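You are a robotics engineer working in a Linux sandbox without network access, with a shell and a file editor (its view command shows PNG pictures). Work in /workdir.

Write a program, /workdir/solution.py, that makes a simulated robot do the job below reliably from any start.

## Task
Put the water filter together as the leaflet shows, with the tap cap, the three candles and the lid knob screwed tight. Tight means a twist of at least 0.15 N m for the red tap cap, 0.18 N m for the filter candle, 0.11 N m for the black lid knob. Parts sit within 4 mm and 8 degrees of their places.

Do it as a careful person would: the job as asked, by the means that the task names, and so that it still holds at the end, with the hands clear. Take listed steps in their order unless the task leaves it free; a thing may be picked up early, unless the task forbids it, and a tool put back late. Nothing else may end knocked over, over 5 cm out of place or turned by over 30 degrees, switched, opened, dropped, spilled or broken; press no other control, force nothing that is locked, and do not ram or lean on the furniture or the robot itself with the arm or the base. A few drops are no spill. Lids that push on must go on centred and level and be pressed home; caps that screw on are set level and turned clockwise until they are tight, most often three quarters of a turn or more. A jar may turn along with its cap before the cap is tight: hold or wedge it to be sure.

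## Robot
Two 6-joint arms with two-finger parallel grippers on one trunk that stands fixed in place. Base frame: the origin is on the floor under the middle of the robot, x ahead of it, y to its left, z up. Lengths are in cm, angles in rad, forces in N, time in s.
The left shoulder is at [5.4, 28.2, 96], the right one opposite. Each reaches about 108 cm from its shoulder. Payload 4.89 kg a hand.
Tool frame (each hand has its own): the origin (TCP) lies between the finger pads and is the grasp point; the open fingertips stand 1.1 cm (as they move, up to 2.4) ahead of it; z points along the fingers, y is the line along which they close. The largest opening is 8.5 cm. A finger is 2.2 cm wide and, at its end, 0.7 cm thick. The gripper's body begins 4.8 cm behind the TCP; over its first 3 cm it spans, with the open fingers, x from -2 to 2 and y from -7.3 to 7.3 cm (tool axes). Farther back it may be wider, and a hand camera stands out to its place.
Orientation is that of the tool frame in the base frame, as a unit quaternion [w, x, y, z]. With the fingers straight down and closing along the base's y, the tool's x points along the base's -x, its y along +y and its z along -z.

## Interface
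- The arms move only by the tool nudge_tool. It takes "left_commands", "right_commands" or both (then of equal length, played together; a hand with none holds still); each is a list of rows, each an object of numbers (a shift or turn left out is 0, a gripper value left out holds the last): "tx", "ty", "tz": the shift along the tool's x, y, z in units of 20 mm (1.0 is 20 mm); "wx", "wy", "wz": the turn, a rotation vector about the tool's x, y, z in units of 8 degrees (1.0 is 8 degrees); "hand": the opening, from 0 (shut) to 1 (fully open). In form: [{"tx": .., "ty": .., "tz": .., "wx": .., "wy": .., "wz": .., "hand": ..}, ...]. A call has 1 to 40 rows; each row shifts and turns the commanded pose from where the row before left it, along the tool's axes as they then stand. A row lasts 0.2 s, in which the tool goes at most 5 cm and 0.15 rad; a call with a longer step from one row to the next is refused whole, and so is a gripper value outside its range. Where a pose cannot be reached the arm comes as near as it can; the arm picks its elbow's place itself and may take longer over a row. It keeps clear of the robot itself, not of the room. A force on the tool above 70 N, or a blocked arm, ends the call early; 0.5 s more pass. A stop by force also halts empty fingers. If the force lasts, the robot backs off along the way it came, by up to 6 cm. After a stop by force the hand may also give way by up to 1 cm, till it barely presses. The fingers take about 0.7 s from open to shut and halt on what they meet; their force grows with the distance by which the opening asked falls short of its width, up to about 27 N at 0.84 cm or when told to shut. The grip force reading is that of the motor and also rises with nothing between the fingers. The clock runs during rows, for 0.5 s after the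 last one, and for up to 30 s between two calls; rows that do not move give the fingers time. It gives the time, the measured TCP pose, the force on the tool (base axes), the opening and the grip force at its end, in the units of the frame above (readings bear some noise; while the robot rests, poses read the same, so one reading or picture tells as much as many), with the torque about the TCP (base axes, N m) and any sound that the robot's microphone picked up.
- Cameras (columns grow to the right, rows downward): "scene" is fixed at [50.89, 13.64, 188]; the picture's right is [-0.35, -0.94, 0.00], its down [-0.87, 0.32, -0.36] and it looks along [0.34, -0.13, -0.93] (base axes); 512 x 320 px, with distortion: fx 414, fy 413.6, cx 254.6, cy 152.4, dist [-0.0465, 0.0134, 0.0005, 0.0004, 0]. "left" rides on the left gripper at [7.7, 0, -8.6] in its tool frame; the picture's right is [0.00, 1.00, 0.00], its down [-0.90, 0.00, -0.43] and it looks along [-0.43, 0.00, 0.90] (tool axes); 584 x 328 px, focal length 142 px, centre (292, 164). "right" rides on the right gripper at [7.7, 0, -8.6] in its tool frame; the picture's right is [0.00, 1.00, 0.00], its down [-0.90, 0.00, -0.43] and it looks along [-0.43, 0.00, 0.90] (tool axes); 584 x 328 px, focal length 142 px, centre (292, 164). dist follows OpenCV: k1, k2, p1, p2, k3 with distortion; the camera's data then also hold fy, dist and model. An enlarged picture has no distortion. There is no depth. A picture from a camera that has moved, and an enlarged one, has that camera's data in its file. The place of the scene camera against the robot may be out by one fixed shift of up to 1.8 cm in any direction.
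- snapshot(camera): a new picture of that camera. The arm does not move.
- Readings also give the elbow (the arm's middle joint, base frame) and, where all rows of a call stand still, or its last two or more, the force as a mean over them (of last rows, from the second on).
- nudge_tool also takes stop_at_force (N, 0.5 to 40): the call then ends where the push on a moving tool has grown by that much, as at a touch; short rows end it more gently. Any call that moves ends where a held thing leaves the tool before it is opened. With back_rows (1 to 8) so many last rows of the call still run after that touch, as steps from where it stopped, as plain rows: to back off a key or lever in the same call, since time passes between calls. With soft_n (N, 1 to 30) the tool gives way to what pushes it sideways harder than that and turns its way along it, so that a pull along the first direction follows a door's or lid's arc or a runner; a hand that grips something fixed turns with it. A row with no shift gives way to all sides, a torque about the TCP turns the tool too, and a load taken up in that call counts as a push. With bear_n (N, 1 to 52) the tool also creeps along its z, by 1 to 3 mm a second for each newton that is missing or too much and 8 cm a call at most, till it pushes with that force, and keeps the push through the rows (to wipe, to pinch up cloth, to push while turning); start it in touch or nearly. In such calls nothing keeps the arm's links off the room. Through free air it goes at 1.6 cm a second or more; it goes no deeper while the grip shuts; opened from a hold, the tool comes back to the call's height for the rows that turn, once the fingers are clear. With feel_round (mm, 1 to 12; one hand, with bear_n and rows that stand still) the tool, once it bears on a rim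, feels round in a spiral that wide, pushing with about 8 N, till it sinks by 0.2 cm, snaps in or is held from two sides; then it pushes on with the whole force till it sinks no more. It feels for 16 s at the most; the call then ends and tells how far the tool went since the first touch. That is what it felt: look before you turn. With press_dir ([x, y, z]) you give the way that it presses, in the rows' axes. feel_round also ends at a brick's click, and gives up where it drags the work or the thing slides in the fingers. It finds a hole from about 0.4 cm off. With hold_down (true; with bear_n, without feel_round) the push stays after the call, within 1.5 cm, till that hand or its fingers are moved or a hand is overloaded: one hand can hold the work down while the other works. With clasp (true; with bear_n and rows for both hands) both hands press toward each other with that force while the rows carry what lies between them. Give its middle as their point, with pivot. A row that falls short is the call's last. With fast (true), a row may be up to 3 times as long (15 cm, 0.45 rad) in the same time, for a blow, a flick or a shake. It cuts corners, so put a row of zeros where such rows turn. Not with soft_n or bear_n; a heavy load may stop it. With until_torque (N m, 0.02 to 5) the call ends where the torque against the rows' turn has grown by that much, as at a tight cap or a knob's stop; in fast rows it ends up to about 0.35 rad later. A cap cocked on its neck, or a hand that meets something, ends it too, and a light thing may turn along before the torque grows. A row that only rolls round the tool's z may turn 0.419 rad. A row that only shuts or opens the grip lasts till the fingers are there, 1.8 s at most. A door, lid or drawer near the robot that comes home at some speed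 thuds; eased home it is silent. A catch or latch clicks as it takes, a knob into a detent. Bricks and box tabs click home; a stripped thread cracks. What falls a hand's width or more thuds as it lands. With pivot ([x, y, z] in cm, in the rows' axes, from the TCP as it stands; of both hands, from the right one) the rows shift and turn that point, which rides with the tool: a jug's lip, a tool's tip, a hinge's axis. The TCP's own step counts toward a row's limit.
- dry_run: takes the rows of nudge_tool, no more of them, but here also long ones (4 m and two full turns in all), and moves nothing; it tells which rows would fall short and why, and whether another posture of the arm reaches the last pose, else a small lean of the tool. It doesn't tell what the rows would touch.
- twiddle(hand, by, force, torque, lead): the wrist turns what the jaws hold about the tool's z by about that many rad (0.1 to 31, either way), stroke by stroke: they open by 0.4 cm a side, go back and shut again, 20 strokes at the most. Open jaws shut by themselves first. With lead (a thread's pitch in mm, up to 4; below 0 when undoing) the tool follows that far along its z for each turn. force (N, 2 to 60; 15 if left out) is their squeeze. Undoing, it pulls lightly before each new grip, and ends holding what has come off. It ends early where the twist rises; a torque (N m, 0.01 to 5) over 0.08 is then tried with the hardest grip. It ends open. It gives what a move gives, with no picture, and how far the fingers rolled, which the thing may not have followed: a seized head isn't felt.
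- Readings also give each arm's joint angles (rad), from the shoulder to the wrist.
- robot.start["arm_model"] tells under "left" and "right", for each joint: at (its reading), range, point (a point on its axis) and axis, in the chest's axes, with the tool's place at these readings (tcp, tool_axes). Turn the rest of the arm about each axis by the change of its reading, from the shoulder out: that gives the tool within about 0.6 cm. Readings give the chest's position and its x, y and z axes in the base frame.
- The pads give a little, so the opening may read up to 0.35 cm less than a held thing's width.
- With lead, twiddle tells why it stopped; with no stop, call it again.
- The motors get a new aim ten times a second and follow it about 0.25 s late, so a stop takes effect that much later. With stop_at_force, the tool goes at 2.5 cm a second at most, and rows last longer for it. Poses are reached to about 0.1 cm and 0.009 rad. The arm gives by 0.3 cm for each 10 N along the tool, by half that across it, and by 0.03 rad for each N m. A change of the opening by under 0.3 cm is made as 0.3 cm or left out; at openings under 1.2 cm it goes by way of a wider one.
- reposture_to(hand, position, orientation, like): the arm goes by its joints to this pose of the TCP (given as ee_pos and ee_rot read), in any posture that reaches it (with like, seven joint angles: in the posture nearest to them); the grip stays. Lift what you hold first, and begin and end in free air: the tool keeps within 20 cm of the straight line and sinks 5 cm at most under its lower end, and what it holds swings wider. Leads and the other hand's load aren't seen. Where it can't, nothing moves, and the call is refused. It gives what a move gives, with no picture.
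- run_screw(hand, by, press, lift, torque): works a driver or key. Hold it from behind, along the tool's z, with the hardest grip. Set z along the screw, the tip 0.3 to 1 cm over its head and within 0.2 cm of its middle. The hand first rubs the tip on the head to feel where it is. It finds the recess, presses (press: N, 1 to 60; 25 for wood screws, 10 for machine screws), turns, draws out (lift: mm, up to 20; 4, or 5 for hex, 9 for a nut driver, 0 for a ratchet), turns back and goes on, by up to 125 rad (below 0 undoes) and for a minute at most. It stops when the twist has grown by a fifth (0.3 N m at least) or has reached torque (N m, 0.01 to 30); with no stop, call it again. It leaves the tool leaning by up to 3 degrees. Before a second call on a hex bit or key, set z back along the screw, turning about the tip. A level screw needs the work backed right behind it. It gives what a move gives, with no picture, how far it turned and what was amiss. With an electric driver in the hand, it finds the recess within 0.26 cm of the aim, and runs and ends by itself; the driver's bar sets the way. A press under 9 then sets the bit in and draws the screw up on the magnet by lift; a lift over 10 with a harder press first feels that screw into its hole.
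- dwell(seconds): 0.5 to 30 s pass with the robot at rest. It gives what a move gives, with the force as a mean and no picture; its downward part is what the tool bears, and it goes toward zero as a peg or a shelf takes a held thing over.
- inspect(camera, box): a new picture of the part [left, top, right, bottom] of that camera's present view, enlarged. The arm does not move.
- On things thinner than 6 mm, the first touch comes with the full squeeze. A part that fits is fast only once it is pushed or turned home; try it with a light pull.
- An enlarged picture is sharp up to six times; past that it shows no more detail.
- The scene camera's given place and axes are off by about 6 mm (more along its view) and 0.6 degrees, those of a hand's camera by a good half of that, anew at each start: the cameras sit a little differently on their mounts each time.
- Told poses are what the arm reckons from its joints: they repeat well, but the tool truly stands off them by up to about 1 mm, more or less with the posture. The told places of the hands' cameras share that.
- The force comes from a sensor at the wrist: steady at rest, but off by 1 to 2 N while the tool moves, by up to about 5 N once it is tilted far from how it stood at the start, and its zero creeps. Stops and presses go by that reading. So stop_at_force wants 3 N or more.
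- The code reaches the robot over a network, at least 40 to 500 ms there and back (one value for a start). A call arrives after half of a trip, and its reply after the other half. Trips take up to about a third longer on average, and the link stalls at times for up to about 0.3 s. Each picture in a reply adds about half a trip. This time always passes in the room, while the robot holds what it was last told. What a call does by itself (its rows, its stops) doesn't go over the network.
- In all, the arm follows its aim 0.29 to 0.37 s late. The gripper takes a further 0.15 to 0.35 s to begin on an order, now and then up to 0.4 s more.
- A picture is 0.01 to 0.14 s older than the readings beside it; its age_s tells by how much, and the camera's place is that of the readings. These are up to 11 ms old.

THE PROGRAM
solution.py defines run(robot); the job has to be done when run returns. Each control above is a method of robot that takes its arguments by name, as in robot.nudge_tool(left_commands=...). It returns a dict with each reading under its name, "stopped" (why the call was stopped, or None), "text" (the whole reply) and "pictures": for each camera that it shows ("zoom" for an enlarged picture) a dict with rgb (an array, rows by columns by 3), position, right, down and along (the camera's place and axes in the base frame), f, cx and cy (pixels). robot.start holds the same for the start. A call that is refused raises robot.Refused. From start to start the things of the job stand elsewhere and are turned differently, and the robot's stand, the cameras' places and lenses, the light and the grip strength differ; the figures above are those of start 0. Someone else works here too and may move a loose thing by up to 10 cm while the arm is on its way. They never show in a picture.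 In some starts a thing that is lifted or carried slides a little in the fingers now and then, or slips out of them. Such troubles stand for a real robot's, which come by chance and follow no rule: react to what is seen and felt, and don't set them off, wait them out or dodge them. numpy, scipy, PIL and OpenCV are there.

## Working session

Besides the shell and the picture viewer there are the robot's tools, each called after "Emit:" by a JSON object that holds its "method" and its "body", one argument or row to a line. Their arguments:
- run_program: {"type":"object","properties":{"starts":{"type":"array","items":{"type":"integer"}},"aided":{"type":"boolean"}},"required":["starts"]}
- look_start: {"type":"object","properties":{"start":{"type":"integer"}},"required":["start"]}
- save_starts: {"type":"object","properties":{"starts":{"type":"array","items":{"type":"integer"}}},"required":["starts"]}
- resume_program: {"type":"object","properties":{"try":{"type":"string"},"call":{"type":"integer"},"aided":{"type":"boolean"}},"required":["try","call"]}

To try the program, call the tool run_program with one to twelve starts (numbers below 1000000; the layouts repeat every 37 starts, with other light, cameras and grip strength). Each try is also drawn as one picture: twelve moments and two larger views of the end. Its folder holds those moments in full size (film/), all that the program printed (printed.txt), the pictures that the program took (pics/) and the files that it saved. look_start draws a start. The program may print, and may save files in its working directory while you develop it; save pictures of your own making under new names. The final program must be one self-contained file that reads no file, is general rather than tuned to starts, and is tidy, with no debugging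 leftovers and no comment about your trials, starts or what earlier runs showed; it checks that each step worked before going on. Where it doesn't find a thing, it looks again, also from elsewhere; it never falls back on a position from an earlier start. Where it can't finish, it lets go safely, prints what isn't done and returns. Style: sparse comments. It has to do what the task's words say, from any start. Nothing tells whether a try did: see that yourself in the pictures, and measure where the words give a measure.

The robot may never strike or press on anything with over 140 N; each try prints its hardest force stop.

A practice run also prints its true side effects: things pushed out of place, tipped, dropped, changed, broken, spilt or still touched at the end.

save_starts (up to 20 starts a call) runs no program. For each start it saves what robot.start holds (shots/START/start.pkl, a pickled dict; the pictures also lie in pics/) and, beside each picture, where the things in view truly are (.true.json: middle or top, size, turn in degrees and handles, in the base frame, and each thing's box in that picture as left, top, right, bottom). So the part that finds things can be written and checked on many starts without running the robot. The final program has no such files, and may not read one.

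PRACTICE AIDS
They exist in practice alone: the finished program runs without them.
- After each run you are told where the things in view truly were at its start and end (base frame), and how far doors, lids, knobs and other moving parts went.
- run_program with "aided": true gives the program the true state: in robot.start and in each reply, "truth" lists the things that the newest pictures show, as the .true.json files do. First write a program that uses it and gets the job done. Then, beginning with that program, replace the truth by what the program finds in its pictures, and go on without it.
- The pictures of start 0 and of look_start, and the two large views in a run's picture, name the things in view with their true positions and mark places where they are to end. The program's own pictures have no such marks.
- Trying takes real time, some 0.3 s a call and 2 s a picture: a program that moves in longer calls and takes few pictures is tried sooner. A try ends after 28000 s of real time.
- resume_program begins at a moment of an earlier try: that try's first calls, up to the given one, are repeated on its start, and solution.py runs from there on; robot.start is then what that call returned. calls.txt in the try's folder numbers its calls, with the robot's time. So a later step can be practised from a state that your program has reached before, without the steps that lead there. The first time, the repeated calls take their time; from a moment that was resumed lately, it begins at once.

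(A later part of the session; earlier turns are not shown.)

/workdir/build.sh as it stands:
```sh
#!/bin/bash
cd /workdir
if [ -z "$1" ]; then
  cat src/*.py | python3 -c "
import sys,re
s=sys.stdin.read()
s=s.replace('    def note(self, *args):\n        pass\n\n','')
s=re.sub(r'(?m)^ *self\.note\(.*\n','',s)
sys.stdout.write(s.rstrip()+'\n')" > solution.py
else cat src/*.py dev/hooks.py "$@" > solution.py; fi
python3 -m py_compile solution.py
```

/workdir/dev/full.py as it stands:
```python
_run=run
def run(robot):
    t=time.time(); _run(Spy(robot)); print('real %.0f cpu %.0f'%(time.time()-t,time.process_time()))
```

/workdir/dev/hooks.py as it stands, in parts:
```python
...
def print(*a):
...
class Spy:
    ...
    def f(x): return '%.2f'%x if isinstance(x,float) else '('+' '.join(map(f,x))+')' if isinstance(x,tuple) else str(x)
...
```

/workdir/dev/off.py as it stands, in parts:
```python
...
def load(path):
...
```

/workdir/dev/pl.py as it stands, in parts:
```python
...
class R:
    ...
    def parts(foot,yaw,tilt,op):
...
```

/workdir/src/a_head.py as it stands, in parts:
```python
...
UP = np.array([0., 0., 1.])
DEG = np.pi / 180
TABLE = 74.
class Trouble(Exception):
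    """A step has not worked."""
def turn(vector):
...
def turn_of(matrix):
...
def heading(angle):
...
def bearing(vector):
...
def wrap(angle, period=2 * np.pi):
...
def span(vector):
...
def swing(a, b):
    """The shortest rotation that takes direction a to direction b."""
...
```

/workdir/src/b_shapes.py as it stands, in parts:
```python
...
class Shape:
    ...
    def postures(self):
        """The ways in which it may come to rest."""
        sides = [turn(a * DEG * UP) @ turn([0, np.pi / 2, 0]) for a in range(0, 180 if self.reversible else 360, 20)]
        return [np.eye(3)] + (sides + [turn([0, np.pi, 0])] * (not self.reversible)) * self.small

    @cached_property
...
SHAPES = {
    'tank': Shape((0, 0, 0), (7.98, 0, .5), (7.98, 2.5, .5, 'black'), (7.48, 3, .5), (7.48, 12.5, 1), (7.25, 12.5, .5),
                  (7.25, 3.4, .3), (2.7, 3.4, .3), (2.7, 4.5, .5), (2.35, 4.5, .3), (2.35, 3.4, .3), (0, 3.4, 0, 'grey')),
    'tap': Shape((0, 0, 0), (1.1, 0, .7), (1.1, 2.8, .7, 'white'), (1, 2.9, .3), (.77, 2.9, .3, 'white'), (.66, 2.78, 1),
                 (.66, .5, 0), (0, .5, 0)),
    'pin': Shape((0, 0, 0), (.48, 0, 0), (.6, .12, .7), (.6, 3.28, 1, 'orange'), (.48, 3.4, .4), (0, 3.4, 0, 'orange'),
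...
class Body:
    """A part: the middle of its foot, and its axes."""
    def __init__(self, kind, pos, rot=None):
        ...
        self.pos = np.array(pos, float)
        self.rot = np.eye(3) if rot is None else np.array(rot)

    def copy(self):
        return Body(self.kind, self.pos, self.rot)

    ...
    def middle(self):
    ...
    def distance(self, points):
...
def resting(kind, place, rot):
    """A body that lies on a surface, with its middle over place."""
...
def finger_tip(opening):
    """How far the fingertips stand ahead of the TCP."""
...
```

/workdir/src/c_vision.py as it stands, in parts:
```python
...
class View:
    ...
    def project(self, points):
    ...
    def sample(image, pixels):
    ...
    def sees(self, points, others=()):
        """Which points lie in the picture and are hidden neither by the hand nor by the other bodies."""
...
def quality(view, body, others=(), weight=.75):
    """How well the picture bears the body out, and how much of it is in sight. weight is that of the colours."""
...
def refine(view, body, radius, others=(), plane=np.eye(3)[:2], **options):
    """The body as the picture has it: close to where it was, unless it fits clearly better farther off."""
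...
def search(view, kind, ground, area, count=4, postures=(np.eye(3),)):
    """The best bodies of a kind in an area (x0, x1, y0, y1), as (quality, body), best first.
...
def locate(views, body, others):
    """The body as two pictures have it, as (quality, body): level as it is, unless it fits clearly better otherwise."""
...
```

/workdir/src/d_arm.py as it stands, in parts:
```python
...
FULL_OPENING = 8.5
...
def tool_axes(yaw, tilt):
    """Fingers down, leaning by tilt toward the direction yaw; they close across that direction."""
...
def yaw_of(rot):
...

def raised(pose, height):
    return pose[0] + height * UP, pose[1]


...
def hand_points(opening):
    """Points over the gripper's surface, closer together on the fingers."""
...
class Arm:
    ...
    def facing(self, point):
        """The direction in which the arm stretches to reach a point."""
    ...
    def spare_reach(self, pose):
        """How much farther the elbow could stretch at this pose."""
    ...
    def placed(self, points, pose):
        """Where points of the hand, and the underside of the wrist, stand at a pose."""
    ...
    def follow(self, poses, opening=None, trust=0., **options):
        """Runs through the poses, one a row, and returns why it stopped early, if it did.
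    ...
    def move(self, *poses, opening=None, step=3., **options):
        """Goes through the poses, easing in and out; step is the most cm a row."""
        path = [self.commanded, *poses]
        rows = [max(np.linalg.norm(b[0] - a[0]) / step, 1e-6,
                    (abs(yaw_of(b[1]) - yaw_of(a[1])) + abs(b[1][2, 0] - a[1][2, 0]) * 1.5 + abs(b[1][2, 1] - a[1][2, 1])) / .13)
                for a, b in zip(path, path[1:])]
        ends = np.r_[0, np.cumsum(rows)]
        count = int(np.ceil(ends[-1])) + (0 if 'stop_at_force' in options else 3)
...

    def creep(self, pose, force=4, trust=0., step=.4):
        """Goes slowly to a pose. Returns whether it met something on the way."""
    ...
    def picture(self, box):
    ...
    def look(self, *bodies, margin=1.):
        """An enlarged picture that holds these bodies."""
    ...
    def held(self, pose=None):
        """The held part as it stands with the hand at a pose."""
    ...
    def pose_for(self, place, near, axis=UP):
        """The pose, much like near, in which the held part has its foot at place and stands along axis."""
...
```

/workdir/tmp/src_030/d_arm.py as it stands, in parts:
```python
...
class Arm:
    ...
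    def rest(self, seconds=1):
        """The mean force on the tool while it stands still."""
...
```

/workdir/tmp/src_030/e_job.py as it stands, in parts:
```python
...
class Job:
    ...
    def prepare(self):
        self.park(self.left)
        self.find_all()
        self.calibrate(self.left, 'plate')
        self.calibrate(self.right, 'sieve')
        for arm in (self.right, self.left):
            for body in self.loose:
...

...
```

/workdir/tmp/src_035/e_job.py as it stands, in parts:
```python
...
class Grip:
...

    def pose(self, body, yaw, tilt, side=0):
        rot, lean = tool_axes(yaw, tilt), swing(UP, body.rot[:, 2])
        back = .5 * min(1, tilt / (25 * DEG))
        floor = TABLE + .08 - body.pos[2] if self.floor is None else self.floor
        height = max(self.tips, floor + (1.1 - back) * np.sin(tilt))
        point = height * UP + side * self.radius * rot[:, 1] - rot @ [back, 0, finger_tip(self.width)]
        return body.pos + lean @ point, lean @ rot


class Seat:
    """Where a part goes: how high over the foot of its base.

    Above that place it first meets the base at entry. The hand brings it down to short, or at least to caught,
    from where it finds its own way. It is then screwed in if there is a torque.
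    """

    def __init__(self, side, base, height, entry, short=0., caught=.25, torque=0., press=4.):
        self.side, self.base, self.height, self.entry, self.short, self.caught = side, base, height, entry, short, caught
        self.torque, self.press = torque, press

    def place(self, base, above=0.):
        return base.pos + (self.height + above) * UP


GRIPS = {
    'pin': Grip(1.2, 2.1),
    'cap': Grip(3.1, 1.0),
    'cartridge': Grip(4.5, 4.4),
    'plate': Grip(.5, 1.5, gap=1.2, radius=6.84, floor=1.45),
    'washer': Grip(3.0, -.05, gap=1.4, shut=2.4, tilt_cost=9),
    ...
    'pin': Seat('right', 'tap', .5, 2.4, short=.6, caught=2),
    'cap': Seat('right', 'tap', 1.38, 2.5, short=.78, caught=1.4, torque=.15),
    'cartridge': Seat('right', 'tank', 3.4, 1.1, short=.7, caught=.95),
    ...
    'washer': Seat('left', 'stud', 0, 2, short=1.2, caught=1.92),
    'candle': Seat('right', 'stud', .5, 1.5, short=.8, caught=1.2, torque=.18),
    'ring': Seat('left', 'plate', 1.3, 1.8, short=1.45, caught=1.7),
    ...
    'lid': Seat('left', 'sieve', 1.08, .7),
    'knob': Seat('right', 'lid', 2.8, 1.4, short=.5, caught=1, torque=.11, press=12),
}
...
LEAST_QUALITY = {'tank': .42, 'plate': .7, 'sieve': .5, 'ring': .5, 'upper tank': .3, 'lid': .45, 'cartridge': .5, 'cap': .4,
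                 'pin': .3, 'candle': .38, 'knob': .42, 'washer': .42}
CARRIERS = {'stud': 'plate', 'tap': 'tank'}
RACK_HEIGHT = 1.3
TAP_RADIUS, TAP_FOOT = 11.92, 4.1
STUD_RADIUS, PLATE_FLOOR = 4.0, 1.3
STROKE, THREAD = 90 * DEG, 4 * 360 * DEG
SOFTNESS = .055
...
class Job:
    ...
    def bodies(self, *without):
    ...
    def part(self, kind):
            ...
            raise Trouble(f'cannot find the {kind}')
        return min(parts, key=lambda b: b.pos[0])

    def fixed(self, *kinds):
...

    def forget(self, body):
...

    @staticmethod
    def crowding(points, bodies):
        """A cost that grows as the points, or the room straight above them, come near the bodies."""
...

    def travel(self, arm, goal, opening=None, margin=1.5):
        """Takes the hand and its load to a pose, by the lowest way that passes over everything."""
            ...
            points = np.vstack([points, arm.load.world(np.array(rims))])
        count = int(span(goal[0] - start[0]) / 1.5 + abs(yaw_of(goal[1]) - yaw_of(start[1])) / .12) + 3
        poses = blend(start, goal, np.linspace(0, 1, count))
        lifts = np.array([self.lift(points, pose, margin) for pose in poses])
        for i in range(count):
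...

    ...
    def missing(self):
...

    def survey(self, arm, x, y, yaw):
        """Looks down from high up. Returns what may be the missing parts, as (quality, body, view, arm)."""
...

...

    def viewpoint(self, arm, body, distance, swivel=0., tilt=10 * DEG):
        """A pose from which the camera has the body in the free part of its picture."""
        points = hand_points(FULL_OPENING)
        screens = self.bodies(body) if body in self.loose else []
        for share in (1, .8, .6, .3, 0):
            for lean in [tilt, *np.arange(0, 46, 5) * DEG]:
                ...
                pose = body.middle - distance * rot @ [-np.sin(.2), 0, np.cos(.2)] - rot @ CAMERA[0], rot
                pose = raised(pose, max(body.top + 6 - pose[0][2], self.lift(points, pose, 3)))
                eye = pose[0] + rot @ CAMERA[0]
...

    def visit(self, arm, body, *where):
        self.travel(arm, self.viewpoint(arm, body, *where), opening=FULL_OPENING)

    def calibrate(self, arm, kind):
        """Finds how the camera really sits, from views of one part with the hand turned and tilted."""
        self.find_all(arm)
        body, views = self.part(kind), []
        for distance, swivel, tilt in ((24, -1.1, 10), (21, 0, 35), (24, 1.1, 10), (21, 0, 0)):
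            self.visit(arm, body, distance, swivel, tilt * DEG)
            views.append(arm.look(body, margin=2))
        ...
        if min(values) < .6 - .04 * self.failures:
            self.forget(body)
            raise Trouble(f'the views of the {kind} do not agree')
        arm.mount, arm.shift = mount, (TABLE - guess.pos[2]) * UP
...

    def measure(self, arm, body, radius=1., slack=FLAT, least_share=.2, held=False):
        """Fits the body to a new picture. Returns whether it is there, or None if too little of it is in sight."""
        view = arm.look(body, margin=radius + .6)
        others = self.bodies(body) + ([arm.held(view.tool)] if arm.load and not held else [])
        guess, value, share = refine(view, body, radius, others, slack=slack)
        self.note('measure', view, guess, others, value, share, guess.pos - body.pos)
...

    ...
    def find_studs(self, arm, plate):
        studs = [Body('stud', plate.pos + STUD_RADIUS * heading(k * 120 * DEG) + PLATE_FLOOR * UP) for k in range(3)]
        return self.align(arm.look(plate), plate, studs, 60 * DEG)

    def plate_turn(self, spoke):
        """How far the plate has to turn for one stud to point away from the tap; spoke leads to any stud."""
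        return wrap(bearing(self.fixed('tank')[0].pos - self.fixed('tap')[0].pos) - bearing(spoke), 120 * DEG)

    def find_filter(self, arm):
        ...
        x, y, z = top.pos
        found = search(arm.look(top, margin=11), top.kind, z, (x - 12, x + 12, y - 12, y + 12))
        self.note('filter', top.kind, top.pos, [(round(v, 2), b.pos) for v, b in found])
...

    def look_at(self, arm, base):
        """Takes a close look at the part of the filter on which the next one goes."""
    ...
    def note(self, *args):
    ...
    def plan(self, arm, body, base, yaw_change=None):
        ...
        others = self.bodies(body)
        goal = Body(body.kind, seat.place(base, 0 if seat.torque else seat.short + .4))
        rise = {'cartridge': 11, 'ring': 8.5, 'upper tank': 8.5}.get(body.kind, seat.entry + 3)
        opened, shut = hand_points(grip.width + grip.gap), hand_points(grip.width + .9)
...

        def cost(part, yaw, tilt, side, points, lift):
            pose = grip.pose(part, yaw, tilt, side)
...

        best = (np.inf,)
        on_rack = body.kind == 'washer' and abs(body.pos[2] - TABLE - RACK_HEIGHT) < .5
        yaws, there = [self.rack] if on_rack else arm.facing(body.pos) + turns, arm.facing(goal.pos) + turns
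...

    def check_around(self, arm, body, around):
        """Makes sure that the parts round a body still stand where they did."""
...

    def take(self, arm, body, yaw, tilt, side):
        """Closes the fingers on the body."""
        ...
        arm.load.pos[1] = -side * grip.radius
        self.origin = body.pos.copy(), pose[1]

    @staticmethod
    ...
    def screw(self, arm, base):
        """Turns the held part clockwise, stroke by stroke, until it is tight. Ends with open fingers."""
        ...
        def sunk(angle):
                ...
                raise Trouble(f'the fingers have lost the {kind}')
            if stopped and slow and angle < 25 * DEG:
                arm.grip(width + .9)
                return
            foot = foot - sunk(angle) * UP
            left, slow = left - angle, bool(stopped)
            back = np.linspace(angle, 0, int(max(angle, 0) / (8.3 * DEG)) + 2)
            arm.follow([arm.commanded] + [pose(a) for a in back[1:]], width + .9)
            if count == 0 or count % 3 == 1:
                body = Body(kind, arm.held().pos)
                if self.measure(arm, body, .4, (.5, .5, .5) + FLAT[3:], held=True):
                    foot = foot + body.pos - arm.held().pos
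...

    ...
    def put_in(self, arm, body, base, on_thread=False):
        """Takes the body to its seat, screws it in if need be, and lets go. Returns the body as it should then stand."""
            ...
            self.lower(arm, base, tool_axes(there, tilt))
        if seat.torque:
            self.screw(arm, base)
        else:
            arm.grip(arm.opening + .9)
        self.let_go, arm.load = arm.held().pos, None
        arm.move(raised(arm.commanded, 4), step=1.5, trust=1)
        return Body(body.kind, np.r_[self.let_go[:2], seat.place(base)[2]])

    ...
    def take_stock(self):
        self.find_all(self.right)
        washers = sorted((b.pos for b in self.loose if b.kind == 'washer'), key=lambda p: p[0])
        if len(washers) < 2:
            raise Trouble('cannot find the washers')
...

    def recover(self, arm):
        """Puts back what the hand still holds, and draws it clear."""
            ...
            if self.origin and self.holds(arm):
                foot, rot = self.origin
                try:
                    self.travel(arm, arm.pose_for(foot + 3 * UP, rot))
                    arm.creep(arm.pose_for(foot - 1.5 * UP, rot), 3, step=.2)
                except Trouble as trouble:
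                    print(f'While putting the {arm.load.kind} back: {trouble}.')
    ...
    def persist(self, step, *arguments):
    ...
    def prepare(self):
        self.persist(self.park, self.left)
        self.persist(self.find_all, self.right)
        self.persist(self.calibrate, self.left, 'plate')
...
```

```bash
cd /workdir && python3 - <<'E'
def sub(path, old, new):
    s=open(path).read()
    assert s.count(old)==1, (path, old, s.count(old))
    open(path,'w').write(s.replace(old,new))
def between(path, a, b, new):
    s=open(path).read()
    i=s.index(a); j=s.index(b,i)
    open(path,'w').write(s[:i]+new+s[j:])
J='src/e_job.py'
between(J,'''    def pose(self, body, yaw, tilt, side=0):''','class Seat:','''    def pose(self, body, yaw, tilt, side=0):
        if body.fallen:
            return self.tipping_pose(body, yaw, tilt)
        rot, lean = tool_axes(yaw, tilt), swing(UP, body.rot[:, 2])
        back = .5 * min(1, tilt / (25 * DEG))
        floor = body.ground + .08 - body.pos[2] if self.floor is None else self.floor
        height = max(self.tips, floor + (1.1 - back) * np.sin(tilt))
        point = height * UP + side * self.radius * rot[:, 1] - rot @ [back, 0, finger_tip(self.width)]
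        return body.pos + lean @ point, lean @ rot

    def tipping_pose(self, body, yaw, tilt):
        """A hold across a fallen part that keeps the fingertips off the table, also after a quarter turn forward."""
        length = 2 * body.shape.radius
        if body.lean < 135 * DEG:
            yaw, length = yaw + wrap(bearing(body.rot[:, 2]) - yaw, np.pi), body.shape.height
        rot = tool_axes(yaw, tilt)
        ahead = min(max(length / 2 - .15 - 1.1 * np.cos(tilt), 0), .9 * np.sin(tilt))
        down = min(.9 * np.cos(tilt), body.middle[2] - body.bottom - .1 - 1.1 * abs(np.sin(tilt)))
        return body.middle + ahead * heading(yaw) - down * UP - rot[:, 2] * finger_tip(self.width), rot


''')
sub(J,'''    from where it finds its own way. It is then screwed in if there is a torque.
''','''    from where it finds its own way. If there is a torque it is screwed in until that rises, and then by snug more.
''')
sub(J,'''caught=.25, torque=0., press=4.):''','''caught=.25, torque=0., snug=0., press=4.):''')
sub(J,'''self.torque, self.press = torque, press''','''self.torque, self.snug, self.press = torque, snug, press''')
sub(J,'caught=1.4, torque=.15)','caught=1.4, torque=.15, snug=22 * DEG)')
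sub(J,'caught=1.2, torque=.18)','caught=1.2, torque=.18, snug=6 * DEG)')
sub(J,'torque=.11, press=12)','torque=.11, snug=14 * DEG, press=12)')
sub(J,'''CARRIERS = {'stud': 'plate', 'tap': 'tank'}
''','''CARRIERS = {'stud': 'plate', 'tap': 'tank'}
FLOORS = {'tank': 3.4, 'plate': 1.3, 'sieve': .33, 'lid': 1.3}
''')
sub(J,'''STUD_RADIUS, PLATE_FLOOR = 4.0, 1.3
''','''STUD_RADIUS, PLATE_DRAG = 4.0, 5 * DEG
TIP = 35 * DEG
''')
sub(J,"PLATE_FLOOR * UP","FLOORS['plate'] * UP")
sub(J,'''        """How far the plate has to turn for one stud to point away from the tap; spoke leads to any stud."""
        return wrap(bearing(self.fixed('tank')[0].pos - self.fixed('tap')[0].pos) - bearing(spoke), 120 * DEG)
''','''        """How far the plate has to turn for one stud to point away from the tap once a candle has dragged it."""
        return wrap(bearing(self.fixed('tank')[0].pos - self.fixed('tap')[0].pos) + PLATE_DRAG - bearing(spoke), 120 * DEG)
''')
sub(J,'''        return min(parts, key=lambda b: b.pos[0])
''','''        return parts[0]
''')
between(J,'''    @staticmethod
    def crowding''','''    def travel(''','''    def ground(self, places):
        """How high the surface lies on which something would come to rest."""
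        heights = np.full(places.shape[:-1], TABLE)
        for body in self.bodies():
            if body.kind in FLOORS:
                over = span(places - body.pos) < body.shape.radius - .5
                heights = np.maximum(heights, over * (body.pos[2] + FLOORS[body.kind]))
        return heights

    @staticmethod
    def crowding(points, bodies):
        """A cost that grows as the points, or the room straight above them, come near the bodies."""
        cost = 0.
        for body in bodies:
            near = (span(points - body.middle) < body.spread + 1.5) & (points[:, 2] < body.top + 1.5)
            if near.any():
                room = body.distance(points[near]).min()
                cost += 3 * max(0, 1.2 - room) + 30 * max(0, .3 - room)
        return cost

    def strain(self, arm, points, pose, body, rise=4):
        """A cost for a hand at a body: near other parts, the table or the leaflet, or at the end of its reach."""
        spare = min(arm.spare_reach(pose), arm.spare_reach(raised(pose, rise)))
        if spare < .7 or abs(yaw_of(pose[1]) - arm.facing(pose[0])) > 160 * DEG:
            return np.inf
        points = arm.placed(points, pose)
        beyond = (points[:, 0] - .3 * (points[:, 2] - TABLE)).max() - max(100, body.middle[0] + body.spread + 2)
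        low = points[(points - pose[0]) @ pose[1][:, 2] < -4, 2].min() - TABLE
        return self.crowding(points, self.bodies(body)) + .3 * max(0, 3 - spare) + max(0, beyond) + 3 * max(0, 2.5 - low)

    def lift(self, arm, points, pose, margin):
        """How far the hand has to rise from a pose for its points to stand clear over everything."""
        points = arm.placed(points, pose)
        floor = np.full(len(points), TABLE)
        for body in self.bodies():
            over = span(points - body.middle) < body.spread + margin
            floor[over] = np.maximum(floor[over], body.top)
        return max(0, (floor + margin - points[:, 2]).max())

''')
sub(J,'''abs(yaw_of(goal[1]) - yaw_of(start[1])) / .12) + 3
''','''turn_between(start, goal) / .12) + 3
''')
sub(J,"self.lift(points, pose, margin) for","self.lift(arm, points, pose, margin) for")
sub(J,"self.lift(points, pose, 3)","self.lift(arm, points, pose, 3)")
sub('src/d_arm.py','''def raised(pose, height):''','''def turn_between(a, b):
    yaw = yaw_of(b[1]) - yaw_of(a[1])
    return abs(yaw) + np.linalg.norm(turn_of(b[1].T @ turn(yaw * UP) @ a[1]))


def raised(pose, height):''')
sub('src/d_arm.py','''        rows = [max(np.linalg.norm(b[0] - a[0]) / step, 1e-6,
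                    (abs(yaw_of(b[1]) - yaw_of(a[1])) + abs(b[1][2, 0] - a[1][2, 0]) * 1.5 + abs(b[1][2, 1] - a[1][2, 1])) / .13)
                for a, b in zip(path, path[1:])]
''','''        rows = [max(np.linalg.norm(b[0] - a[0]) / step, turn_between(a, b) / .13, 1e-6) for a, b in zip(path, path[1:])]
''')
between(J,'''    def survey(self''','''    def viewpoint(''','''    def survey(self, first):
        """Looks down from one high stand after another while a part is missing. Yields (arm, views, area)."""
        stands = [(72, -24, 0), (74, 24, 0), (82, -40, .5), (84, 38, -.3), (78, -8, -.5), (78, 8, .5)]
        if first is self.left:
            stands[:2] = stands[1::-1]
        for x, y, yaw in stands:
            if not self.missing():
                return
            arm = self.left if y > 0 else self.right
            self.travel(arm, (np.array([x, y, TABLE + 38]), tool_axes(yaw, 12 * DEG)), opening=0.)
            if arm.table_colour is None:
                view = arm.picture([142, 0, 442, 168])
                spots = np.array([(x + dx, y + dy * np.sign(y), TABLE) for dx in range(-8, 20) for dy in range(-25, 15)])
                arm.table_colour = np.median(view.sample(view.tones, view.project(spots[view.sees(spots)])[None])[0], 0)
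            yield arm, [arm.picture([142, 0, 442, 168]), arm.picture([188, 75, 396, 192])], (x - 22, 112, y - 38, y + 34)

    def find_all(self):
        """Finds the parts as they have been laid out."""
        sightings = []
        for arm, views, area in self.survey(self.right):
            doubt = 1 if sightings else 1.3
            for kind, view in product(self.missing(), views):
                height = TABLE + RACK_HEIGHT * (kind == 'washer')
                sightings += [(value, body, view, arm) for value, body in search(view, kind, lambda _: height, area, 6)]
            for value, body, view, arm in sorted(sightings, key=lambda s: (-s[1].shape.radius, -s[0])):
                others = self.bodies()
                if (body.kind in self.missing() and value > doubt * LEAST_QUALITY[body.kind] and quality(view, body, others)[1] > .4
                        and all(span(body.pos - b.pos) > body.shape.radius + b.shape.radius - 1 for b in others)):
                    self.note('found', body.kind, body.pos, value)
                    self.loose.append(body)
                    arm.found[body] = view

    def find_again(self, first):
        """Finds parts that have been moved or dropped, however they have come to lie."""
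        ruled_out = []
        for arm, views, area in self.survey(first):
            self.forget_gone(views[0], self.loose)
            for kind in self.missing():
                sightings = [s for view in views for s in search(view, kind, self.ground, area, 8, SHAPES[kind].postures)]
                self.note('sightings', kind, [(round(v, 2), b.middle, round(b.lean / DEG)) for v, b in sorted(sightings, key=lambda s: -s[0])])
                for value, body in sorted(sightings, key=lambda s: -s[0]):
                    if kind in self.missing() and value > .7 * LEAST_QUALITY[kind] and self.apart(body, self.bodies() + ruled_out):
                        if not self.examine(arm, body):
                            ruled_out.append(body)

    @staticmethod
    def apart(body, others):
        return all(np.linalg.norm(body.middle - b.middle) > 2.2 for b in others if b.shape.small == body.shape.small)

    def forget_gone(self, view, bodies):
        """Forgets those bodies that the picture does not show where they stood, and returns them."""
        gone = []
        for body in bodies:
            _, value, share = refine(view, body, .6, self.bodies(body))
            self.note('around', body.kind, value, share)
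            if share > .7 and value < .25:
                gone.append(body)
                self.forget(body)
        return gone

    def examine(self, arm, body):
        """Looks from two sides at how a part lies, and notes it as the next of its kind. Returns whether it is there."""
        kind, others, views = body.kind, self.bodies(), []
        for swivel in (-.9, .9):
            self.travel(arm, self.viewpoint(arm, body, 15 + body.spread, swivel, 25 * DEG, others), opening=FULL_OPENING)
            views.append(arm.look(body, margin=3))
        place = np.r_[body.middle[:2], self.ground(body.middle)]
        guesses = [resting(kind, place, rot) for rot in body.shape.postures]
        if kind == 'washer':
            guesses.append(Body(kind, np.r_[place[:2], TABLE + RACK_HEIGHT]))
        found = [locate(views, guess, others) for guess in guesses]
        value, body = max(found, key=lambda f: f[0])
        self.note('examine', views[0], body, others, value, body.middle, np.array([f[0] for f in found]))
        self.note('examine2', views[1], body, others)
        if value < LEAST_QUALITY[kind] or not self.apart(body, others):
            return False
        body.ground = self.ground(body.middle)
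        self.loose.insert(0, body)
        return True

''')
between(J,'''    def viewpoint(''','''        for share in (1, .8''','''    def viewpoint(self, arm, body, distance, swivel, tilt, screens):
        """A pose from which the camera has the body in the free part of its picture, with no screen in between."""
        points = hand_points(FULL_OPENING)
''')
sub(J,'''    def visit(self, arm, body, *where):
        self.travel(arm, self.viewpoint(arm, body, *where), opening=FULL_OPENING)
''','''    def visit(self, arm, body, distance, swivel=0., tilt=10 * DEG):
        screens = self.bodies(body) if body in self.loose else []
        self.travel(arm, self.viewpoint(arm, body, distance, swivel, tilt, screens), opening=FULL_OPENING)
''')
sub(J,'''        self.find_all(arm)
        body, views = self.part(kind), []''','''        self.find_all()
        body, views = self.part(kind), []''')
sub(J,"top.kind, z, (x - 12","top.kind, lambda _: z, (x - 12")
between(J,'''        others = self.bodies(body)
        goal = Body''','''        rise = {''','''        goal = Body(body.kind, seat.place(base, 0 if seat.torque else seat.short + .4))
''')
between(J,'''        def cost(part, yaw''','''        best = (np.inf,)''','''        def cost(part, yaw, tilt, side, points, rise):
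            liked = arm.facing(part.pos) + liking
            return self.strain(arm, points, grip.pose(part, yaw, tilt, side), part, rise) + .3 * (yaw - liked) ** 2

''')
sub(J,"on_rack = body.kind == 'washer' and abs(body.pos[2] - TABLE - RACK_HEIGHT) < .5","on_rack = body.kind == 'washer' and abs(body.pos[2] - body.ground - RACK_HEIGHT) < .5")
between(J,'''    def check_around(''','''        self.forget(body)
        if not self.measure(arm, body, 1.)''','''    def take(self, arm, body, yaw, tilt, side=0):
        """Closes the fingers on the body."""
        grip = GRIPS[body.kind]
        around = [b for b in self.loose if span(b.middle - body.middle) < 14 + b.spread + body.spread and b is not body]
        tips = body.bottom + (0 if body.fallen else grip.tips)
        rise = body.top + 2.5 - tips
        high = max([rise] + [b.top + 1.5 - tips for b in around])
        self.travel(arm, raised(grip.pose(body, yaw, tilt, side), high), opening=grip.width + grip.gap)
        if around and self.failures < 2:
            for other in self.forget_gone(arm.look(body, margin=12), around):
                raise Trouble(f'the {other.kind} is not where it was')
''')
sub(J,'''        self.origin = body.pos.copy(), pose[1]
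''','''        self.origin = body.copy(), pose[1]

    def set_down(self, arm, goal, near):
        """Lowers the held part until it rests on something, where and as the goal stands."""
        pose = arm.pose_for(goal.pos, near, goal.rot[:, 2])
        self.travel(arm, raised(pose, 3))
        if not arm.creep(raised(pose, 1), trust=1):
            arm.creep(raised(pose, -1.5), 3, step=.15)

    def tip_up(self, arm, body):
        """Tips a fallen part a quarter turn toward standing or, with no room for that, only moves it to a free place."""
        kind, grip = body.kind, GRIPS[body.kind]
        points = hand_points(grip.width + grip.gap)
        round_ = np.arange(-160, 161, 20) * DEG
        foot = bearing(-body.rot[:, 2])
        head_down = body.lean > 135 * DEG

        def tips(yaw, tilt):
            return tilt == TIP and (head_down or body.shape.reversible or yaw == foot)

        def taking(way):
            return self.strain(arm, points, grip.pose(body, *way), body) + 3 * (not tips(*way)) + .2 * way[0] ** 2 + abs(way[1])

        yaw, tilt = min(product(round_ if head_down else (foot, wrap(foot + np.pi)), (TIP, TIP / 2, 0, -TIP / 2)), key=taking)
        self.note('tip', kind, body.middle, body.lean / DEG, foot / DEG, yaw / DEG, tilt / DEG, taking((yaw, tilt)))
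        if not np.isfinite(taking((yaw, tilt))):
            self.forget(body)
            raise Trouble(f'cannot reach the {kind}')
        self.take(arm, body, yaw, tilt)
        arm.move(raised(arm.commanded, 1.5), step=.6)

        def laid(place, yaw_there):
            near = tool_axes(yaw_there, tilt - np.pi / 2 * tips(yaw, tilt))
            axis = near @ arm.load.rot[:, 2]
            level = swing(axis, np.sign(axis[2]) * UP if abs(axis[2]) > .7 else heading(bearing(axis)))
            return resting(kind, place, level @ near @ arm.load.rot), near

        def laying(way):
            goal, near = way
            room = min(span(goal.middle - b.middle) - b.spread for b in self.bodies())
            return (self.strain(arm, points, arm.pose_for(goal.pos, near, goal.rot[:, 2]), goal) + max(0, 9 - room)
                    + .03 * span(goal.middle - body.middle) + span(goal.rot[:, 2]) * bearing(-goal.rot[:, 2]) ** 2)

        places = [np.array([x, y * np.sign(arm.shoulder[1]), TABLE]) for x in range(68, 97, 4) for y in range(0, 41, 4)]
        goal, near = min((laid(place, yaw_there) for place in places for yaw_there in round_), key=laying)
        self.note('lay', goal.middle, goal.lean / DEG, yaw_of(near) / DEG, laying((goal, near)))
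        self.set_down(arm, goal, near)
        self.release(arm, grip.gap)
        if not self.examine(arm, goal):
            raise Trouble(f'the {kind} has rolled away')

    def release(self, arm, gap):
        arm.grip(min(arm.opening + gap, FULL_OPENING))
        self.let_go, arm.load = arm.held().pos, None
        arm.move(raised(arm.commanded, 4), step=1.5, trust=1)

    def standing(self, arm, kind):
        """The next part of a kind, stood up again if it has fallen over."""
        self.find_again(arm)
        for _ in range(4):
            if not self.part(kind).fallen:
                return self.part(kind)
            self.tip_up(arm, self.part(kind))
        raise Trouble(f'the {kind} does not stand')
''')
sub(J,'''            if stopped and slow and angle < 25 * DEG:
                arm.grip(width + .9)
                return
''','''            if stopped and slow and angle < 25 * DEG:
                arm.follow([pose(a, sunk(angle) + give) for a in angle + np.arange(0, seat.snug + 1e-6, 2 * DEG)])
                angle, twist = angle + seat.snug, arm.twist(foot)
                self.note('twist', arm.torques)
                arm.grip(width + .9)
                twist -= arm.twist(foot)
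                self.note('twist', kind, twist, arm.torques)
                if twist > 1.3 * seat.torque:
                    return
''')
sub(J,'''        if seat.torque:
            self.screw(arm, base)
        else:
            arm.grip(arm.opening + .9)
        self.let_go, arm.load = arm.held().pos, None
        arm.move(raised(arm.commanded, 4), step=1.5, trust=1)
''','''        if seat.torque:
            self.screw(arm, base)
        self.release(arm, 0 if seat.torque else .9)
''')
sub(J,'''            self.find_all(arm)
            self.look_at(arm, base)
            body = self.put_in(arm, self.part(kind), base)
''','''            body = self.standing(arm, kind)
            self.look_at(arm, base)
            body = self.put_in(arm, body, base)
''')
sub(J,'''        self.find_all(self.right)
        washers = sorted((b.pos for b in self.loose if b.kind == 'washer'), key=lambda p: p[0])
''','''        self.find_all()
        self.loose.sort(key=lambda b: b.pos[0])
        washers = [b.pos for b in self.loose if b.kind == 'washer']
''')
sub(J,'''                foot, rot = self.origin
                try:
                    self.travel(arm, arm.pose_for(foot + 3 * UP, rot))
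                    arm.creep(arm.pose_for(foot - 1.5 * UP, rot), 3, step=.2)
''','''                try:
                    self.set_down(arm, *self.origin)
''')
sub(J,"self.persist(self.find_all, self.right)","self.persist(self.find_all)")
sub('src/b_shapes.py','''        self.rot = np.eye(3) if rot is None else np.array(rot)

    def copy''','''        self.rot = np.eye(3) if rot is None else np.array(rot)
        self.ground = TABLE

    def copy''')
E
./build.sh dev/full.py; grep -n "def release" -A5 src/e_job.py
```

```text
514:    def release(self, arm, gap):
515-        arm.grip(min(arm.opening + gap, FULL_OPENING))
516-        self.let_go, arm.load = arm.held().pos, None
517-        arm.move(raised(arm.commanded, 4), step=1.5, trust=1)
518-
519-    def standing(self, arm, kind):
```

```bash
cd /workdir && python3 - <<'E'
def sub(path, old, new):
    s=open(path).read()
    assert s.count(old)==1, (path, old, s.count(old))
    open(path,'w').write(s.replace(old,new))
J='src/e_job.py'
sub(J,'''        for swivel in (-.9, .9):
            self.travel(arm, self.viewpoint(arm, body, 15 + body.spread, swivel, 25 * DEG, others), opening=FULL_OPENING)
            views.append(arm.look(body, margin=3))
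''','''        self.loose.append(body)
        for swivel in (-.9, .9):
            self.visit(arm, body, 15 + body.spread, swivel, 25 * DEG)
            views.append(arm.look(body, margin=3))
        self.forget(body)
''')
sub(J,'''    def viewpoint(self, arm, body, distance, swivel, tilt, screens):
        """A pose from which the camera has the body in the free part of its picture, with no screen in between."""
        points = hand_points(FULL_OPENING)
''','''    def viewpoint(self, arm, body, distance, swivel=0., tilt=10 * DEG):
        """A pose from which the camera has the body in the free part of its picture."""
        points = hand_points(FULL_OPENING)
        screens = self.bodies(body) if body in self.loose else []
''')
sub(J,'''    def visit(self, arm, body, distance, swivel=0., tilt=10 * DEG):
        screens = self.bodies(body) if body in self.loose else []
        self.travel(arm, self.viewpoint(arm, body, distance, swivel, tilt, screens), opening=FULL_OPENING)
''','''    def visit(self, arm, body, *where):
        self.travel(arm, self.viewpoint(arm, body, *where), opening=FULL_OPENING)
''')
sub(J,'''        arm.grip(min(arm.opening + gap, FULL_OPENING))
''','''        arm.grip(GRIPS[arm.load.kind].width + gap)
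''')
sub(J,"self.release(arm, 0 if seat.torque else .9)","self.release(arm, .9)")
sub(J,'''        if around and self.failures < 2:
            for other in self.forget_gone(arm.look(body, margin=12), around):
                raise Trouble(f'the {other.kind} is not where it was')
''','''        gone = around and self.failures < 2 and self.forget_gone(arm.look(body, margin=12), around)
        if gone:
            raise Trouble(f'the {gone[0].kind} is not where it was')
''')
E
cat > dev/flip.py <<'E'
NAMES={'cap':'tap cap','knob':'knob','pin':'pin','cartridge':'cartridge','candle':'filter candle','washer':'washer','plate':'plate','ring':'ring','upper tank':'upper','sieve':'sieve','lid':'steel lid'}
def truth(job,kind,near):
    t=[x for x in job.robot.truth or [] if NAMES[kind] in x['name']]
    if not t: return None
    x=min(t,key=lambda x:np.linalg.norm(np.array(x['centre'])-near))
    return 'truth %s tilt %s yaw %s'%(x['centre'],x['tilt'],x['yaw'])
def flipped(b): return Body(b.kind,b.pos+b.rot[:,2]*b.shape.height,b.rot@turn([0,np.pi,0]))
_ex=Job.examine
def _examine(self,arm,goal):
    ok=_ex(self,arm,goal); b=self.loose[0] if ok else goal
    print(goal.kind,ok,'goal',goal.middle,'seen',b.middle,'lean %.0f dot %.2f'%(b.lean/DEG,b.rot[:,2]@goal.rot[:,2]),truth(self,goal.kind,b.middle))
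    if ok: self.forget(b)
    self.loose.insert(0,flipped(b) if b.rot[:,2]@goal.rot[:,2]<0 else b)
    return True
Job.examine=_examine
n=int(os.getcwd().split('start')[-1])
def _assemble(self):
    for kind in {0:['knob','cap'],1:['cartridge','pin'],2:['candle','washer']}[n%3]:
        arm=self.left if kind=='washer' else self.right
        try:
            for k in range(4):
                b=self.part(kind)
                if not b.fallen: self.forget(b); b=flipped(b); self.loose.insert(0,b)
                self.tip_up(arm,b)
        except Trouble as t:
            print('trouble',t); self.recover(arm)
Job.assemble=_assemble
E
./build.sh dev/full.py dev/flip.py
```

```text
(no output)
```

Emit:
{"method": "run_program", "body": {
  "starts": [0,1,2],
  "aided": true
}}

```text
start 0: the program crashed; ended at 134 s after 53 calls; force stops 0; side effects: none; picture: runs/036_start0/film.png
truly, at the start (base frame, cm): steel lower tank middle [85.5, -2.3, 80.2], turned -93.0 degrees; orange valve pin middle [68.8, -12.5, 75.7], turned -77.0 degrees; mineral cartridge middle [70.5, -31.2, 77.4], turned -113.0 degrees; candle plate middle [93.1, 17.5, 75.6], turned -85.0 degrees; black washer middle [105.7, 37.7, 75.5], turned -69.0 degrees; black washer middle [99.6, 35.4, 75.5], turned -69.0 degrees; black washer middle [93.5, 33.1, 75.5], turned -69.0 degrees; yellow sealing ring middle [73.3, 41.2, 74.4], turned -98.0 degrees; clear upper tank middle [75.5, -43.8, 79.0], turned -91.0 degrees; blue sieve middle [95.6, -20.2, 74.9], turned -90.0 degrees; steel lid middle [70.0, 17.1, 76.1], turned -87.0 degrees; red tap cap middle [66.9, -21.1, 75.5], turned -102.0 degrees; filter candle middle [73.8, -15.4, 77.6], turned -83.0 degrees; filter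 candle middle [82.9, -22.4, 77.6], turned -122.0 degrees; filter candle middle [75.5, -23.9, 77.6], turned -96.0 degrees; black lid knob middle [80.1, -32.7, 75.2], turned -90.0 degrees
truly, at the end (base frame, cm): steel lower tank middle [85.5, -2.3, 80.2], turned -93.0 degrees; orange valve pin middle [68.8, -12.5, 75.7], turned -77.0 degrees; mineral cartridge middle [70.5, -31.2, 77.4], turned -113.0 degrees; candle plate middle [93.1, 17.5, 75.6], turned -85.0 degrees; black washer middle [105.7, 37.7, 75.5], turned -69.0 degrees; black washer middle [99.6, 35.4, 75.5], turned -69.0 degrees; black washer middle [93.5, 33.1, 75.5], turned -69.0 degrees; yellow sealing ring middle [73.3, 41.2, 74.4], turned -98.0 degrees; clear upper tank middle [67.2, -43.4, 79.0], turned -91.0 degrees; blue sieve middle [95.6, -20.2, 74.9], turned -90.0 degrees; steel lid middle [70.0, 17.1, 76.1], turned -87.0 degrees; red tap cap middle [87.6, -39.8, 75.5], turned -170.0 degrees; filter candle middle [73.8, -15.4, 77.6], turned -83.0 degrees; filter candle middle [82.9, -22.4, 77.6], turned -122.0 degrees; filter candle middle [75.5, -23.9, 77.6], turned -96.0 degrees; black lid knob middle [80.1, -32.7, 75.2], turned -90.0 degrees
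trouble the upper tank is not where it was
Traceback (most recent call last):
  File "solution.py", line 1588, in run
    t=time.time(); _run(Spy(robot)); print('real %.0f cpu %.0f'%(time.time()-t,time.process_time()))
                   ~~~~^^^^^^^^^^^^
  File "solution.py", line 1515, in run
    job.assemble()
    ~~~~~~~~~~~~^^
  File "solution.py", line 1612, in _assemble
    self.tip_up(arm,b)
    ~~~~~~~~~~~^^^^^^^
  File "solution.py", line 1245, in tip_up
    if not self.examine(arm, goal):
           ~~~~~~~~~~~~^^^^^^^^^^^
  File "solution.py", line 1598, in _examine
    ok=_ex(self,arm,goal); b=self.loose[0] if ok else goal
  File "solution.py", line 995, in examine
    guesses = [resting(kind, place, rot) for rot in body.shape.postures]
                                                    ^^^^^^^^^^^^^^^^^^^
  File "solution.py", line 82, in postures
    return [np.eye(3)] + (sides + [turn([0, np.pi, 0])] * (not self.reversible)) * self.small
                         ~~~~~~~~~~~~~~~~~~~~~~~~~~~~~~~~~~~~~~~~~~~~~~~~~~~~~~~~^~~~~~~~~~~~
TypeError: can't multiply sequence by non-int of type 'numpy.bool'

start 1: the program crashed; ended at 114 s after 51 calls; force stops 0; side effects: none; picture: runs/036_start1/film.png
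truly, at the start (base frame, cm): steel lower tank middle [84.6, -2.8, 80.2], turned -91.0 degrees; orange valve pin middle [69.3, -10.8, 75.7], turned -69.0 degrees; mineral cartridge middle [67.4, -23.7, 77.4], turned -84.0 degrees; candle plate middle [93.5, 19.1, 75.6], turned -95.0 degrees; black washer middle [97.4, 33.9, 75.5], turned -86.0 degrees; black washer middle [90.9, 33.4, 75.5], turned -86.0 degrees; black washer middle [84.4, 32.9, 75.5], turned -86.0 degrees; yellow sealing ring middle [69.4, 35.9, 74.4], turned -93.0 degrees; clear upper tank middle [75.2, -45.3, 79.0], turned -89.0 degrees; blue sieve middle [94.1, -21.9, 74.9], turned -86.0 degrees; steel lid middle [72.3, 16.4, 76.1], turned -99.0 degrees; red tap cap middle [79.2, -23.7, 75.5], turned -119.0 degrees; filter candle middle [81.5, -15.4, 77.6], turned -94.0 degrees; filter candle middle [73.5, -20.6, 77.6], turned -84.0 degrees; filter candle middle [76.3, -31.3, 77.6], turned -112.0 degrees; black lid knob middle [91.6, -37.6, 75.2], turned -70.0 degrees
truly, at the end (base frame, cm): steel lower tank middle [84.6, -2.8, 80.2], turned -91.0 degrees; orange valve pin middle [69.3, -10.8, 75.7], turned -69.0 degrees; mineral cartridge middle [68.6, 0.2, 76.3], turned 10.0 degrees; candle plate middle [93.5, 19.1, 75.6], turned -95.0 degrees; black washer middle [97.4, 33.9, 75.5], turned -86.0 degrees; black washer middle [90.9, 33.4, 75.5], turned -86.0 degrees; black washer middle [84.4, 32.9, 75.5], turned -86.0 degrees; yellow sealing ring middle [69.4, 35.9, 74.4], turned -93.0 degrees; clear upper tank middle [75.2, -45.3, 79.0], turned -89.0 degrees; blue sieve middle [94.1, -21.9, 74.9], turned -86.0 degrees; steel lid middle [72.3, 16.4, 76.1], turned -99.0 degrees;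 red tap cap middle [79.2, -23.7, 75.5], turned -119.0 degrees; filter candle middle [81.5, -15.4, 77.6], turned -94.0 degrees; filter candle middle [73.5, -20.6, 77.6], turned -84.0 degrees; filter candle middle [76.3, -31.3, 77.6], turned -112.0 degrees; black lid knob middle [91.6, -37.6, 75.2], turned -70.0 degrees
Traceback (most recent call last):
  File "solution.py", line 1588, in run
    t=time.time(); _run(Spy(robot)); print('real %.0f cpu %.0f'%(time.time()-t,time.process_time()))
                   ~~~~^^^^^^^^^^^^
  File "solution.py", line 1515, in run
    job.assemble()
    ~~~~~~~~~~~~^^
  File "solution.py", line 1612, in _assemble
    self.tip_up(arm,b)
    ~~~~~~~~~~~^^^^^^^
  File "solution.py", line 1245, in tip_up
    if not self.examine(arm, goal):
           ~~~~~~~~~~~~^^^^^^^^^^^
  File "solution.py", line 1598, in _examine
    ok=_ex(self,arm,goal); b=self.loose[0] if ok else goal
  File "solution.py", line 995, in examine
    guesses = [resting(kind, place, rot) for rot in body.shape.postures]
                                                    ^^^^^^^^^^^^^^^^^^^
  File "solution.py", line 82, in postures
    return [np.eye(3)] + (sides + [turn([0, np.pi, 0])] * (not self.reversible)) * self.small
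                         ~~~~~~~~~~~~~~~~~~~~~~~~~~~~~~~~~~~~~~~~~~~~~~~~~~~~~~~~^~~~~~~~~~~~
TypeError: can't multiply sequence by non-int of type 'numpy.bool'

start 2: the program crashed; ended at 130 s after 54 calls; force stops 0; side effects: none; picture: runs/036_start2/film.png
truly, at the start (base frame, cm): steel lower tank middle [83.3, -3.4, 80.2], turned -90.0 degrees; orange valve pin middle [62.9, -4.2, 75.7], turned -56.0 degrees; mineral cartridge middle [64.8, -24.1, 77.4], turned -66.0 degrees; candle plate middle [93.7, 18.5, 75.6], turned -100.0 degrees; black washer middle [103.7, 36.8, 75.5], turned -76.0 degrees; black washer middle [97.3, 35.3, 75.5], turned -76.0 degrees; black washer middle [91.0, 33.8, 75.5], turned -76.0 degrees; yellow sealing ring middle [75.9, 41.9, 74.4], turned -109.0 degrees; clear upper tank middle [71.4, -42.5, 79.0], turned -102.0 degrees; blue sieve middle [94.6, -23.4, 74.9], turned -91.0 degrees; steel lid middle [71.9, 15.4, 76.1], turned -92.0 degrees; red tap cap middle [66.8, -16.8, 75.5], turned -78.0 degrees; filter candle middle [81.9, -15.3, 77.6], turned -80.0 degrees; filter candle middle [77.4, -22.1, 77.6], turned -119.0 degrees; filter candle middle [74.5, -28.4, 77.6], turned -105.0 degrees; black lid knob middle [94.0, -37.2, 75.2], turned -61.0 degrees
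truly, at the end (base frame, cm): steel lower tank middle [83.3, -3.4, 80.2], turned -90.0 degrees; orange valve pin middle [62.9, -4.2, 75.7], turned -56.0 degrees; mineral cartridge middle [64.8, -24.1, 77.4], turned -66.0 degrees; candle plate middle [93.7, 18.5, 75.6], turned -100.0 degrees; black washer middle [103.7, 36.8, 75.5], turned -76.0 degrees; black washer middle [97.3, 35.3, 75.5], turned -76.0 degrees; black washer middle [79.7, 28.2, 75.5], turned -30.0 degrees; yellow sealing ring middle [75.9, 41.9, 74.4], turned -109.0 degrees; clear upper tank middle [71.4, -42.5, 79.0], turned -102.0 degrees; blue sieve middle [94.6, -23.4, 74.9], turned -91.0 degrees; steel lid middle [71.9, 15.4, 76.1], turned -92.0 degrees; red tap cap middle [66.8, -16.8, 75.5], turned -78.0 degrees; filter candle middle [81.9, -15.3, 77.6], turned -80.0 degrees; filter candle middle [77.4, -22.1, 77.6], turned -119.0 degrees; filter candle middle [74.5, -28.4, 77.6], turned -105.0 degrees; black lid knob middle [94.0, -37.2, 75.2], turned -61.0 degrees
trouble the candle is not where it was
Traceback (most recent call last):
  File "solution.py", line 1588, in run
    t=time.time(); _run(Spy(robot)); print('real %.0f cpu %.0f'%(time.time()-t,time.process_time()))
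                   ~~~~^^^^^^^^^^^^
  File "solution.py", line 1515, in run
    job.assemble()
    ~~~~~~~~~~~~^^
  File "solution.py", line 1612, in _assemble
    self.tip_up(arm,b)
    ~~~~~~~~~~~^^^^^^^
  File "solution.py", line 1245, in tip_up
    if not self.examine(arm, goal):
           ~~~~~~~~~~~~^^^^^^^^^^^
  File "solution.py", line 1598, in _examine
    ok=_ex(self,arm,goal); b=self.loose[0] if ok else goal
  File "solution.py", line 995, in examine
    guesses = [resting(kind, place, rot) for rot in body.shape.postures]
                                                    ^^^^^^^^^^^^^^^^^^^
  File "solution.py", line 82, in postures
    return [np.eye(3)] + (sides + [turn([0, np.pi, 0])] * (not self.reversible)) * self.small
                         ~~~~~~~~~~~~~~~~~~~~~~~~~~~~~~~~~~~~~~~~~~~~~~~~~~~~~~~~^~~~~~~~~~~~
TypeError: can't multiply sequence by non-int of type 'numpy.bool'
```

```bash
cd /workdir && python3 - <<'E'
def sub(path, old, new):
    s=open(path).read()
    assert s.count(old)==1, (path, old, s.count(old))
    open(path,'w').write(s.replace(old,new))
sub('src/b_shapes.py','''        sides = [turn(a * DEG * UP) @ turn([0, np.pi / 2, 0]) for a in range(0, 180 if self.reversible else 360, 20)]
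        return [np.eye(3)] + (sides + [turn([0, np.pi, 0])] * (not self.reversible)) * self.small
''','''        if not self.small:
            return [np.eye(3)]
        sides = [turn(a * DEG * UP) @ turn([0, np.pi / 2, 0]) for a in range(0, 180 if self.reversible else 360, 20)]
        return [np.eye(3)] + sides + ([] if self.reversible else [turn([0, np.pi, 0])])
''')
E
cat >> dev/flip.py <<'E'
SURE=.15
E
for s in 0 1 2; do tail -14 runs/036_start$s/log.txt | cut -c1-200; echo; done; ./build.sh dev/full.py dev/flip.py
```

```text
34 around candle 0.71 1.00
34 around candle 0.78 0.52
34 around sieve 0.00 0.00
>> trouble the upper tank is not where it was
35 tip cap [ 66.89 -21.17  75.53] 180.00 49.42 0.00 35.00 0.61
37 around pin 0.67 1.00
37 around cartridge 0.71 1.00
37 around candle 0.57 0.76
37 around candle 0.57 0.88
37 around candle 0.50 0.69
38 measure cap [ 66.8  -21.12  77.05] lean 180.0 0.79 1.00 [-0.09  0.04 -0.  ]
42 measure cap [ 66.77 -21.13  77.05] lean 180.0 0.52 1.00 [-0.03 -0.01 -0.  ]
43 width 3.00 26.7
44 lay [ 88.   -40.    75.55] 90.00 -80.00 2.81

28 again pin [ 69.47 -10.82  74.  ]
30 filter tank [87.36 -2.95 74.  ] [(0.56, array([87.15, -2.83, 74.  ])), (0.14, array([88.84, 13.33, 74.  ])), (0.11, array([83.3, -1. , 74. ])), (0.11, array([83.29, -0.98, 74.  ]))]
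31 measure tank [87.17 -2.86 74.  ] lean 0.0 0.70 1.00 [ 0.02 -0.03 -0.  ]
32 tip cartridge [ 67.42 -23.69  77.37] 180.00 -103.92 0.00 35.00 0.61
34 around pin 0.67 1.00
34 around candle 0.66 0.69
34 around upper tank 0.57 1.00
34 around candle 0.63 1.00
34 around cap 0.61 0.96
34 around candle 0.58 0.78
35 measure cartridge [ 67.4  -23.69  80.75] lean 180.0 0.79 1.00 [-0.02 -0.    0.  ]
39 measure cartridge [ 67.43 -23.73  80.75] lean 180.0 0.65 1.00 [ 0.03 -0.04  0.  ]
40 width 4.47 31.7
41 lay [68.    0.   76.25] 90.00 100.00 6.21

34 around candle 0.74 1.00
34 around candle 0.76 0.67
34 around sieve 0.95 0.34
35 measure candle [ 74.48 -28.42  81.2 ] lean 180.0 0.32 1.00 [-0.08  0.02 -0.  ]
>> trouble the candle is not where it was
36 tip washer [90.82 33.78 75.55] 180.00 -164.53 0.00 35.00 0.61
39 around ring 0.90 0.27
39 around plate 0.81 1.00
39 around washer 0.52 1.00
39 around washer 0.51 0.82
40 measure washer [90.93 33.79 75.8 ] lean 180.0 0.69 1.00 [ 0.11  0.01 -0.  ]
43 measure washer [90.95 33.78 75.8 ] lean 180.0 0.70 1.00 [ 0.03 -0.02 -0.  ]
44 width 2.68 9.8
45 lay [80.  28.  75.6] 90.00 60.00 3.87
```

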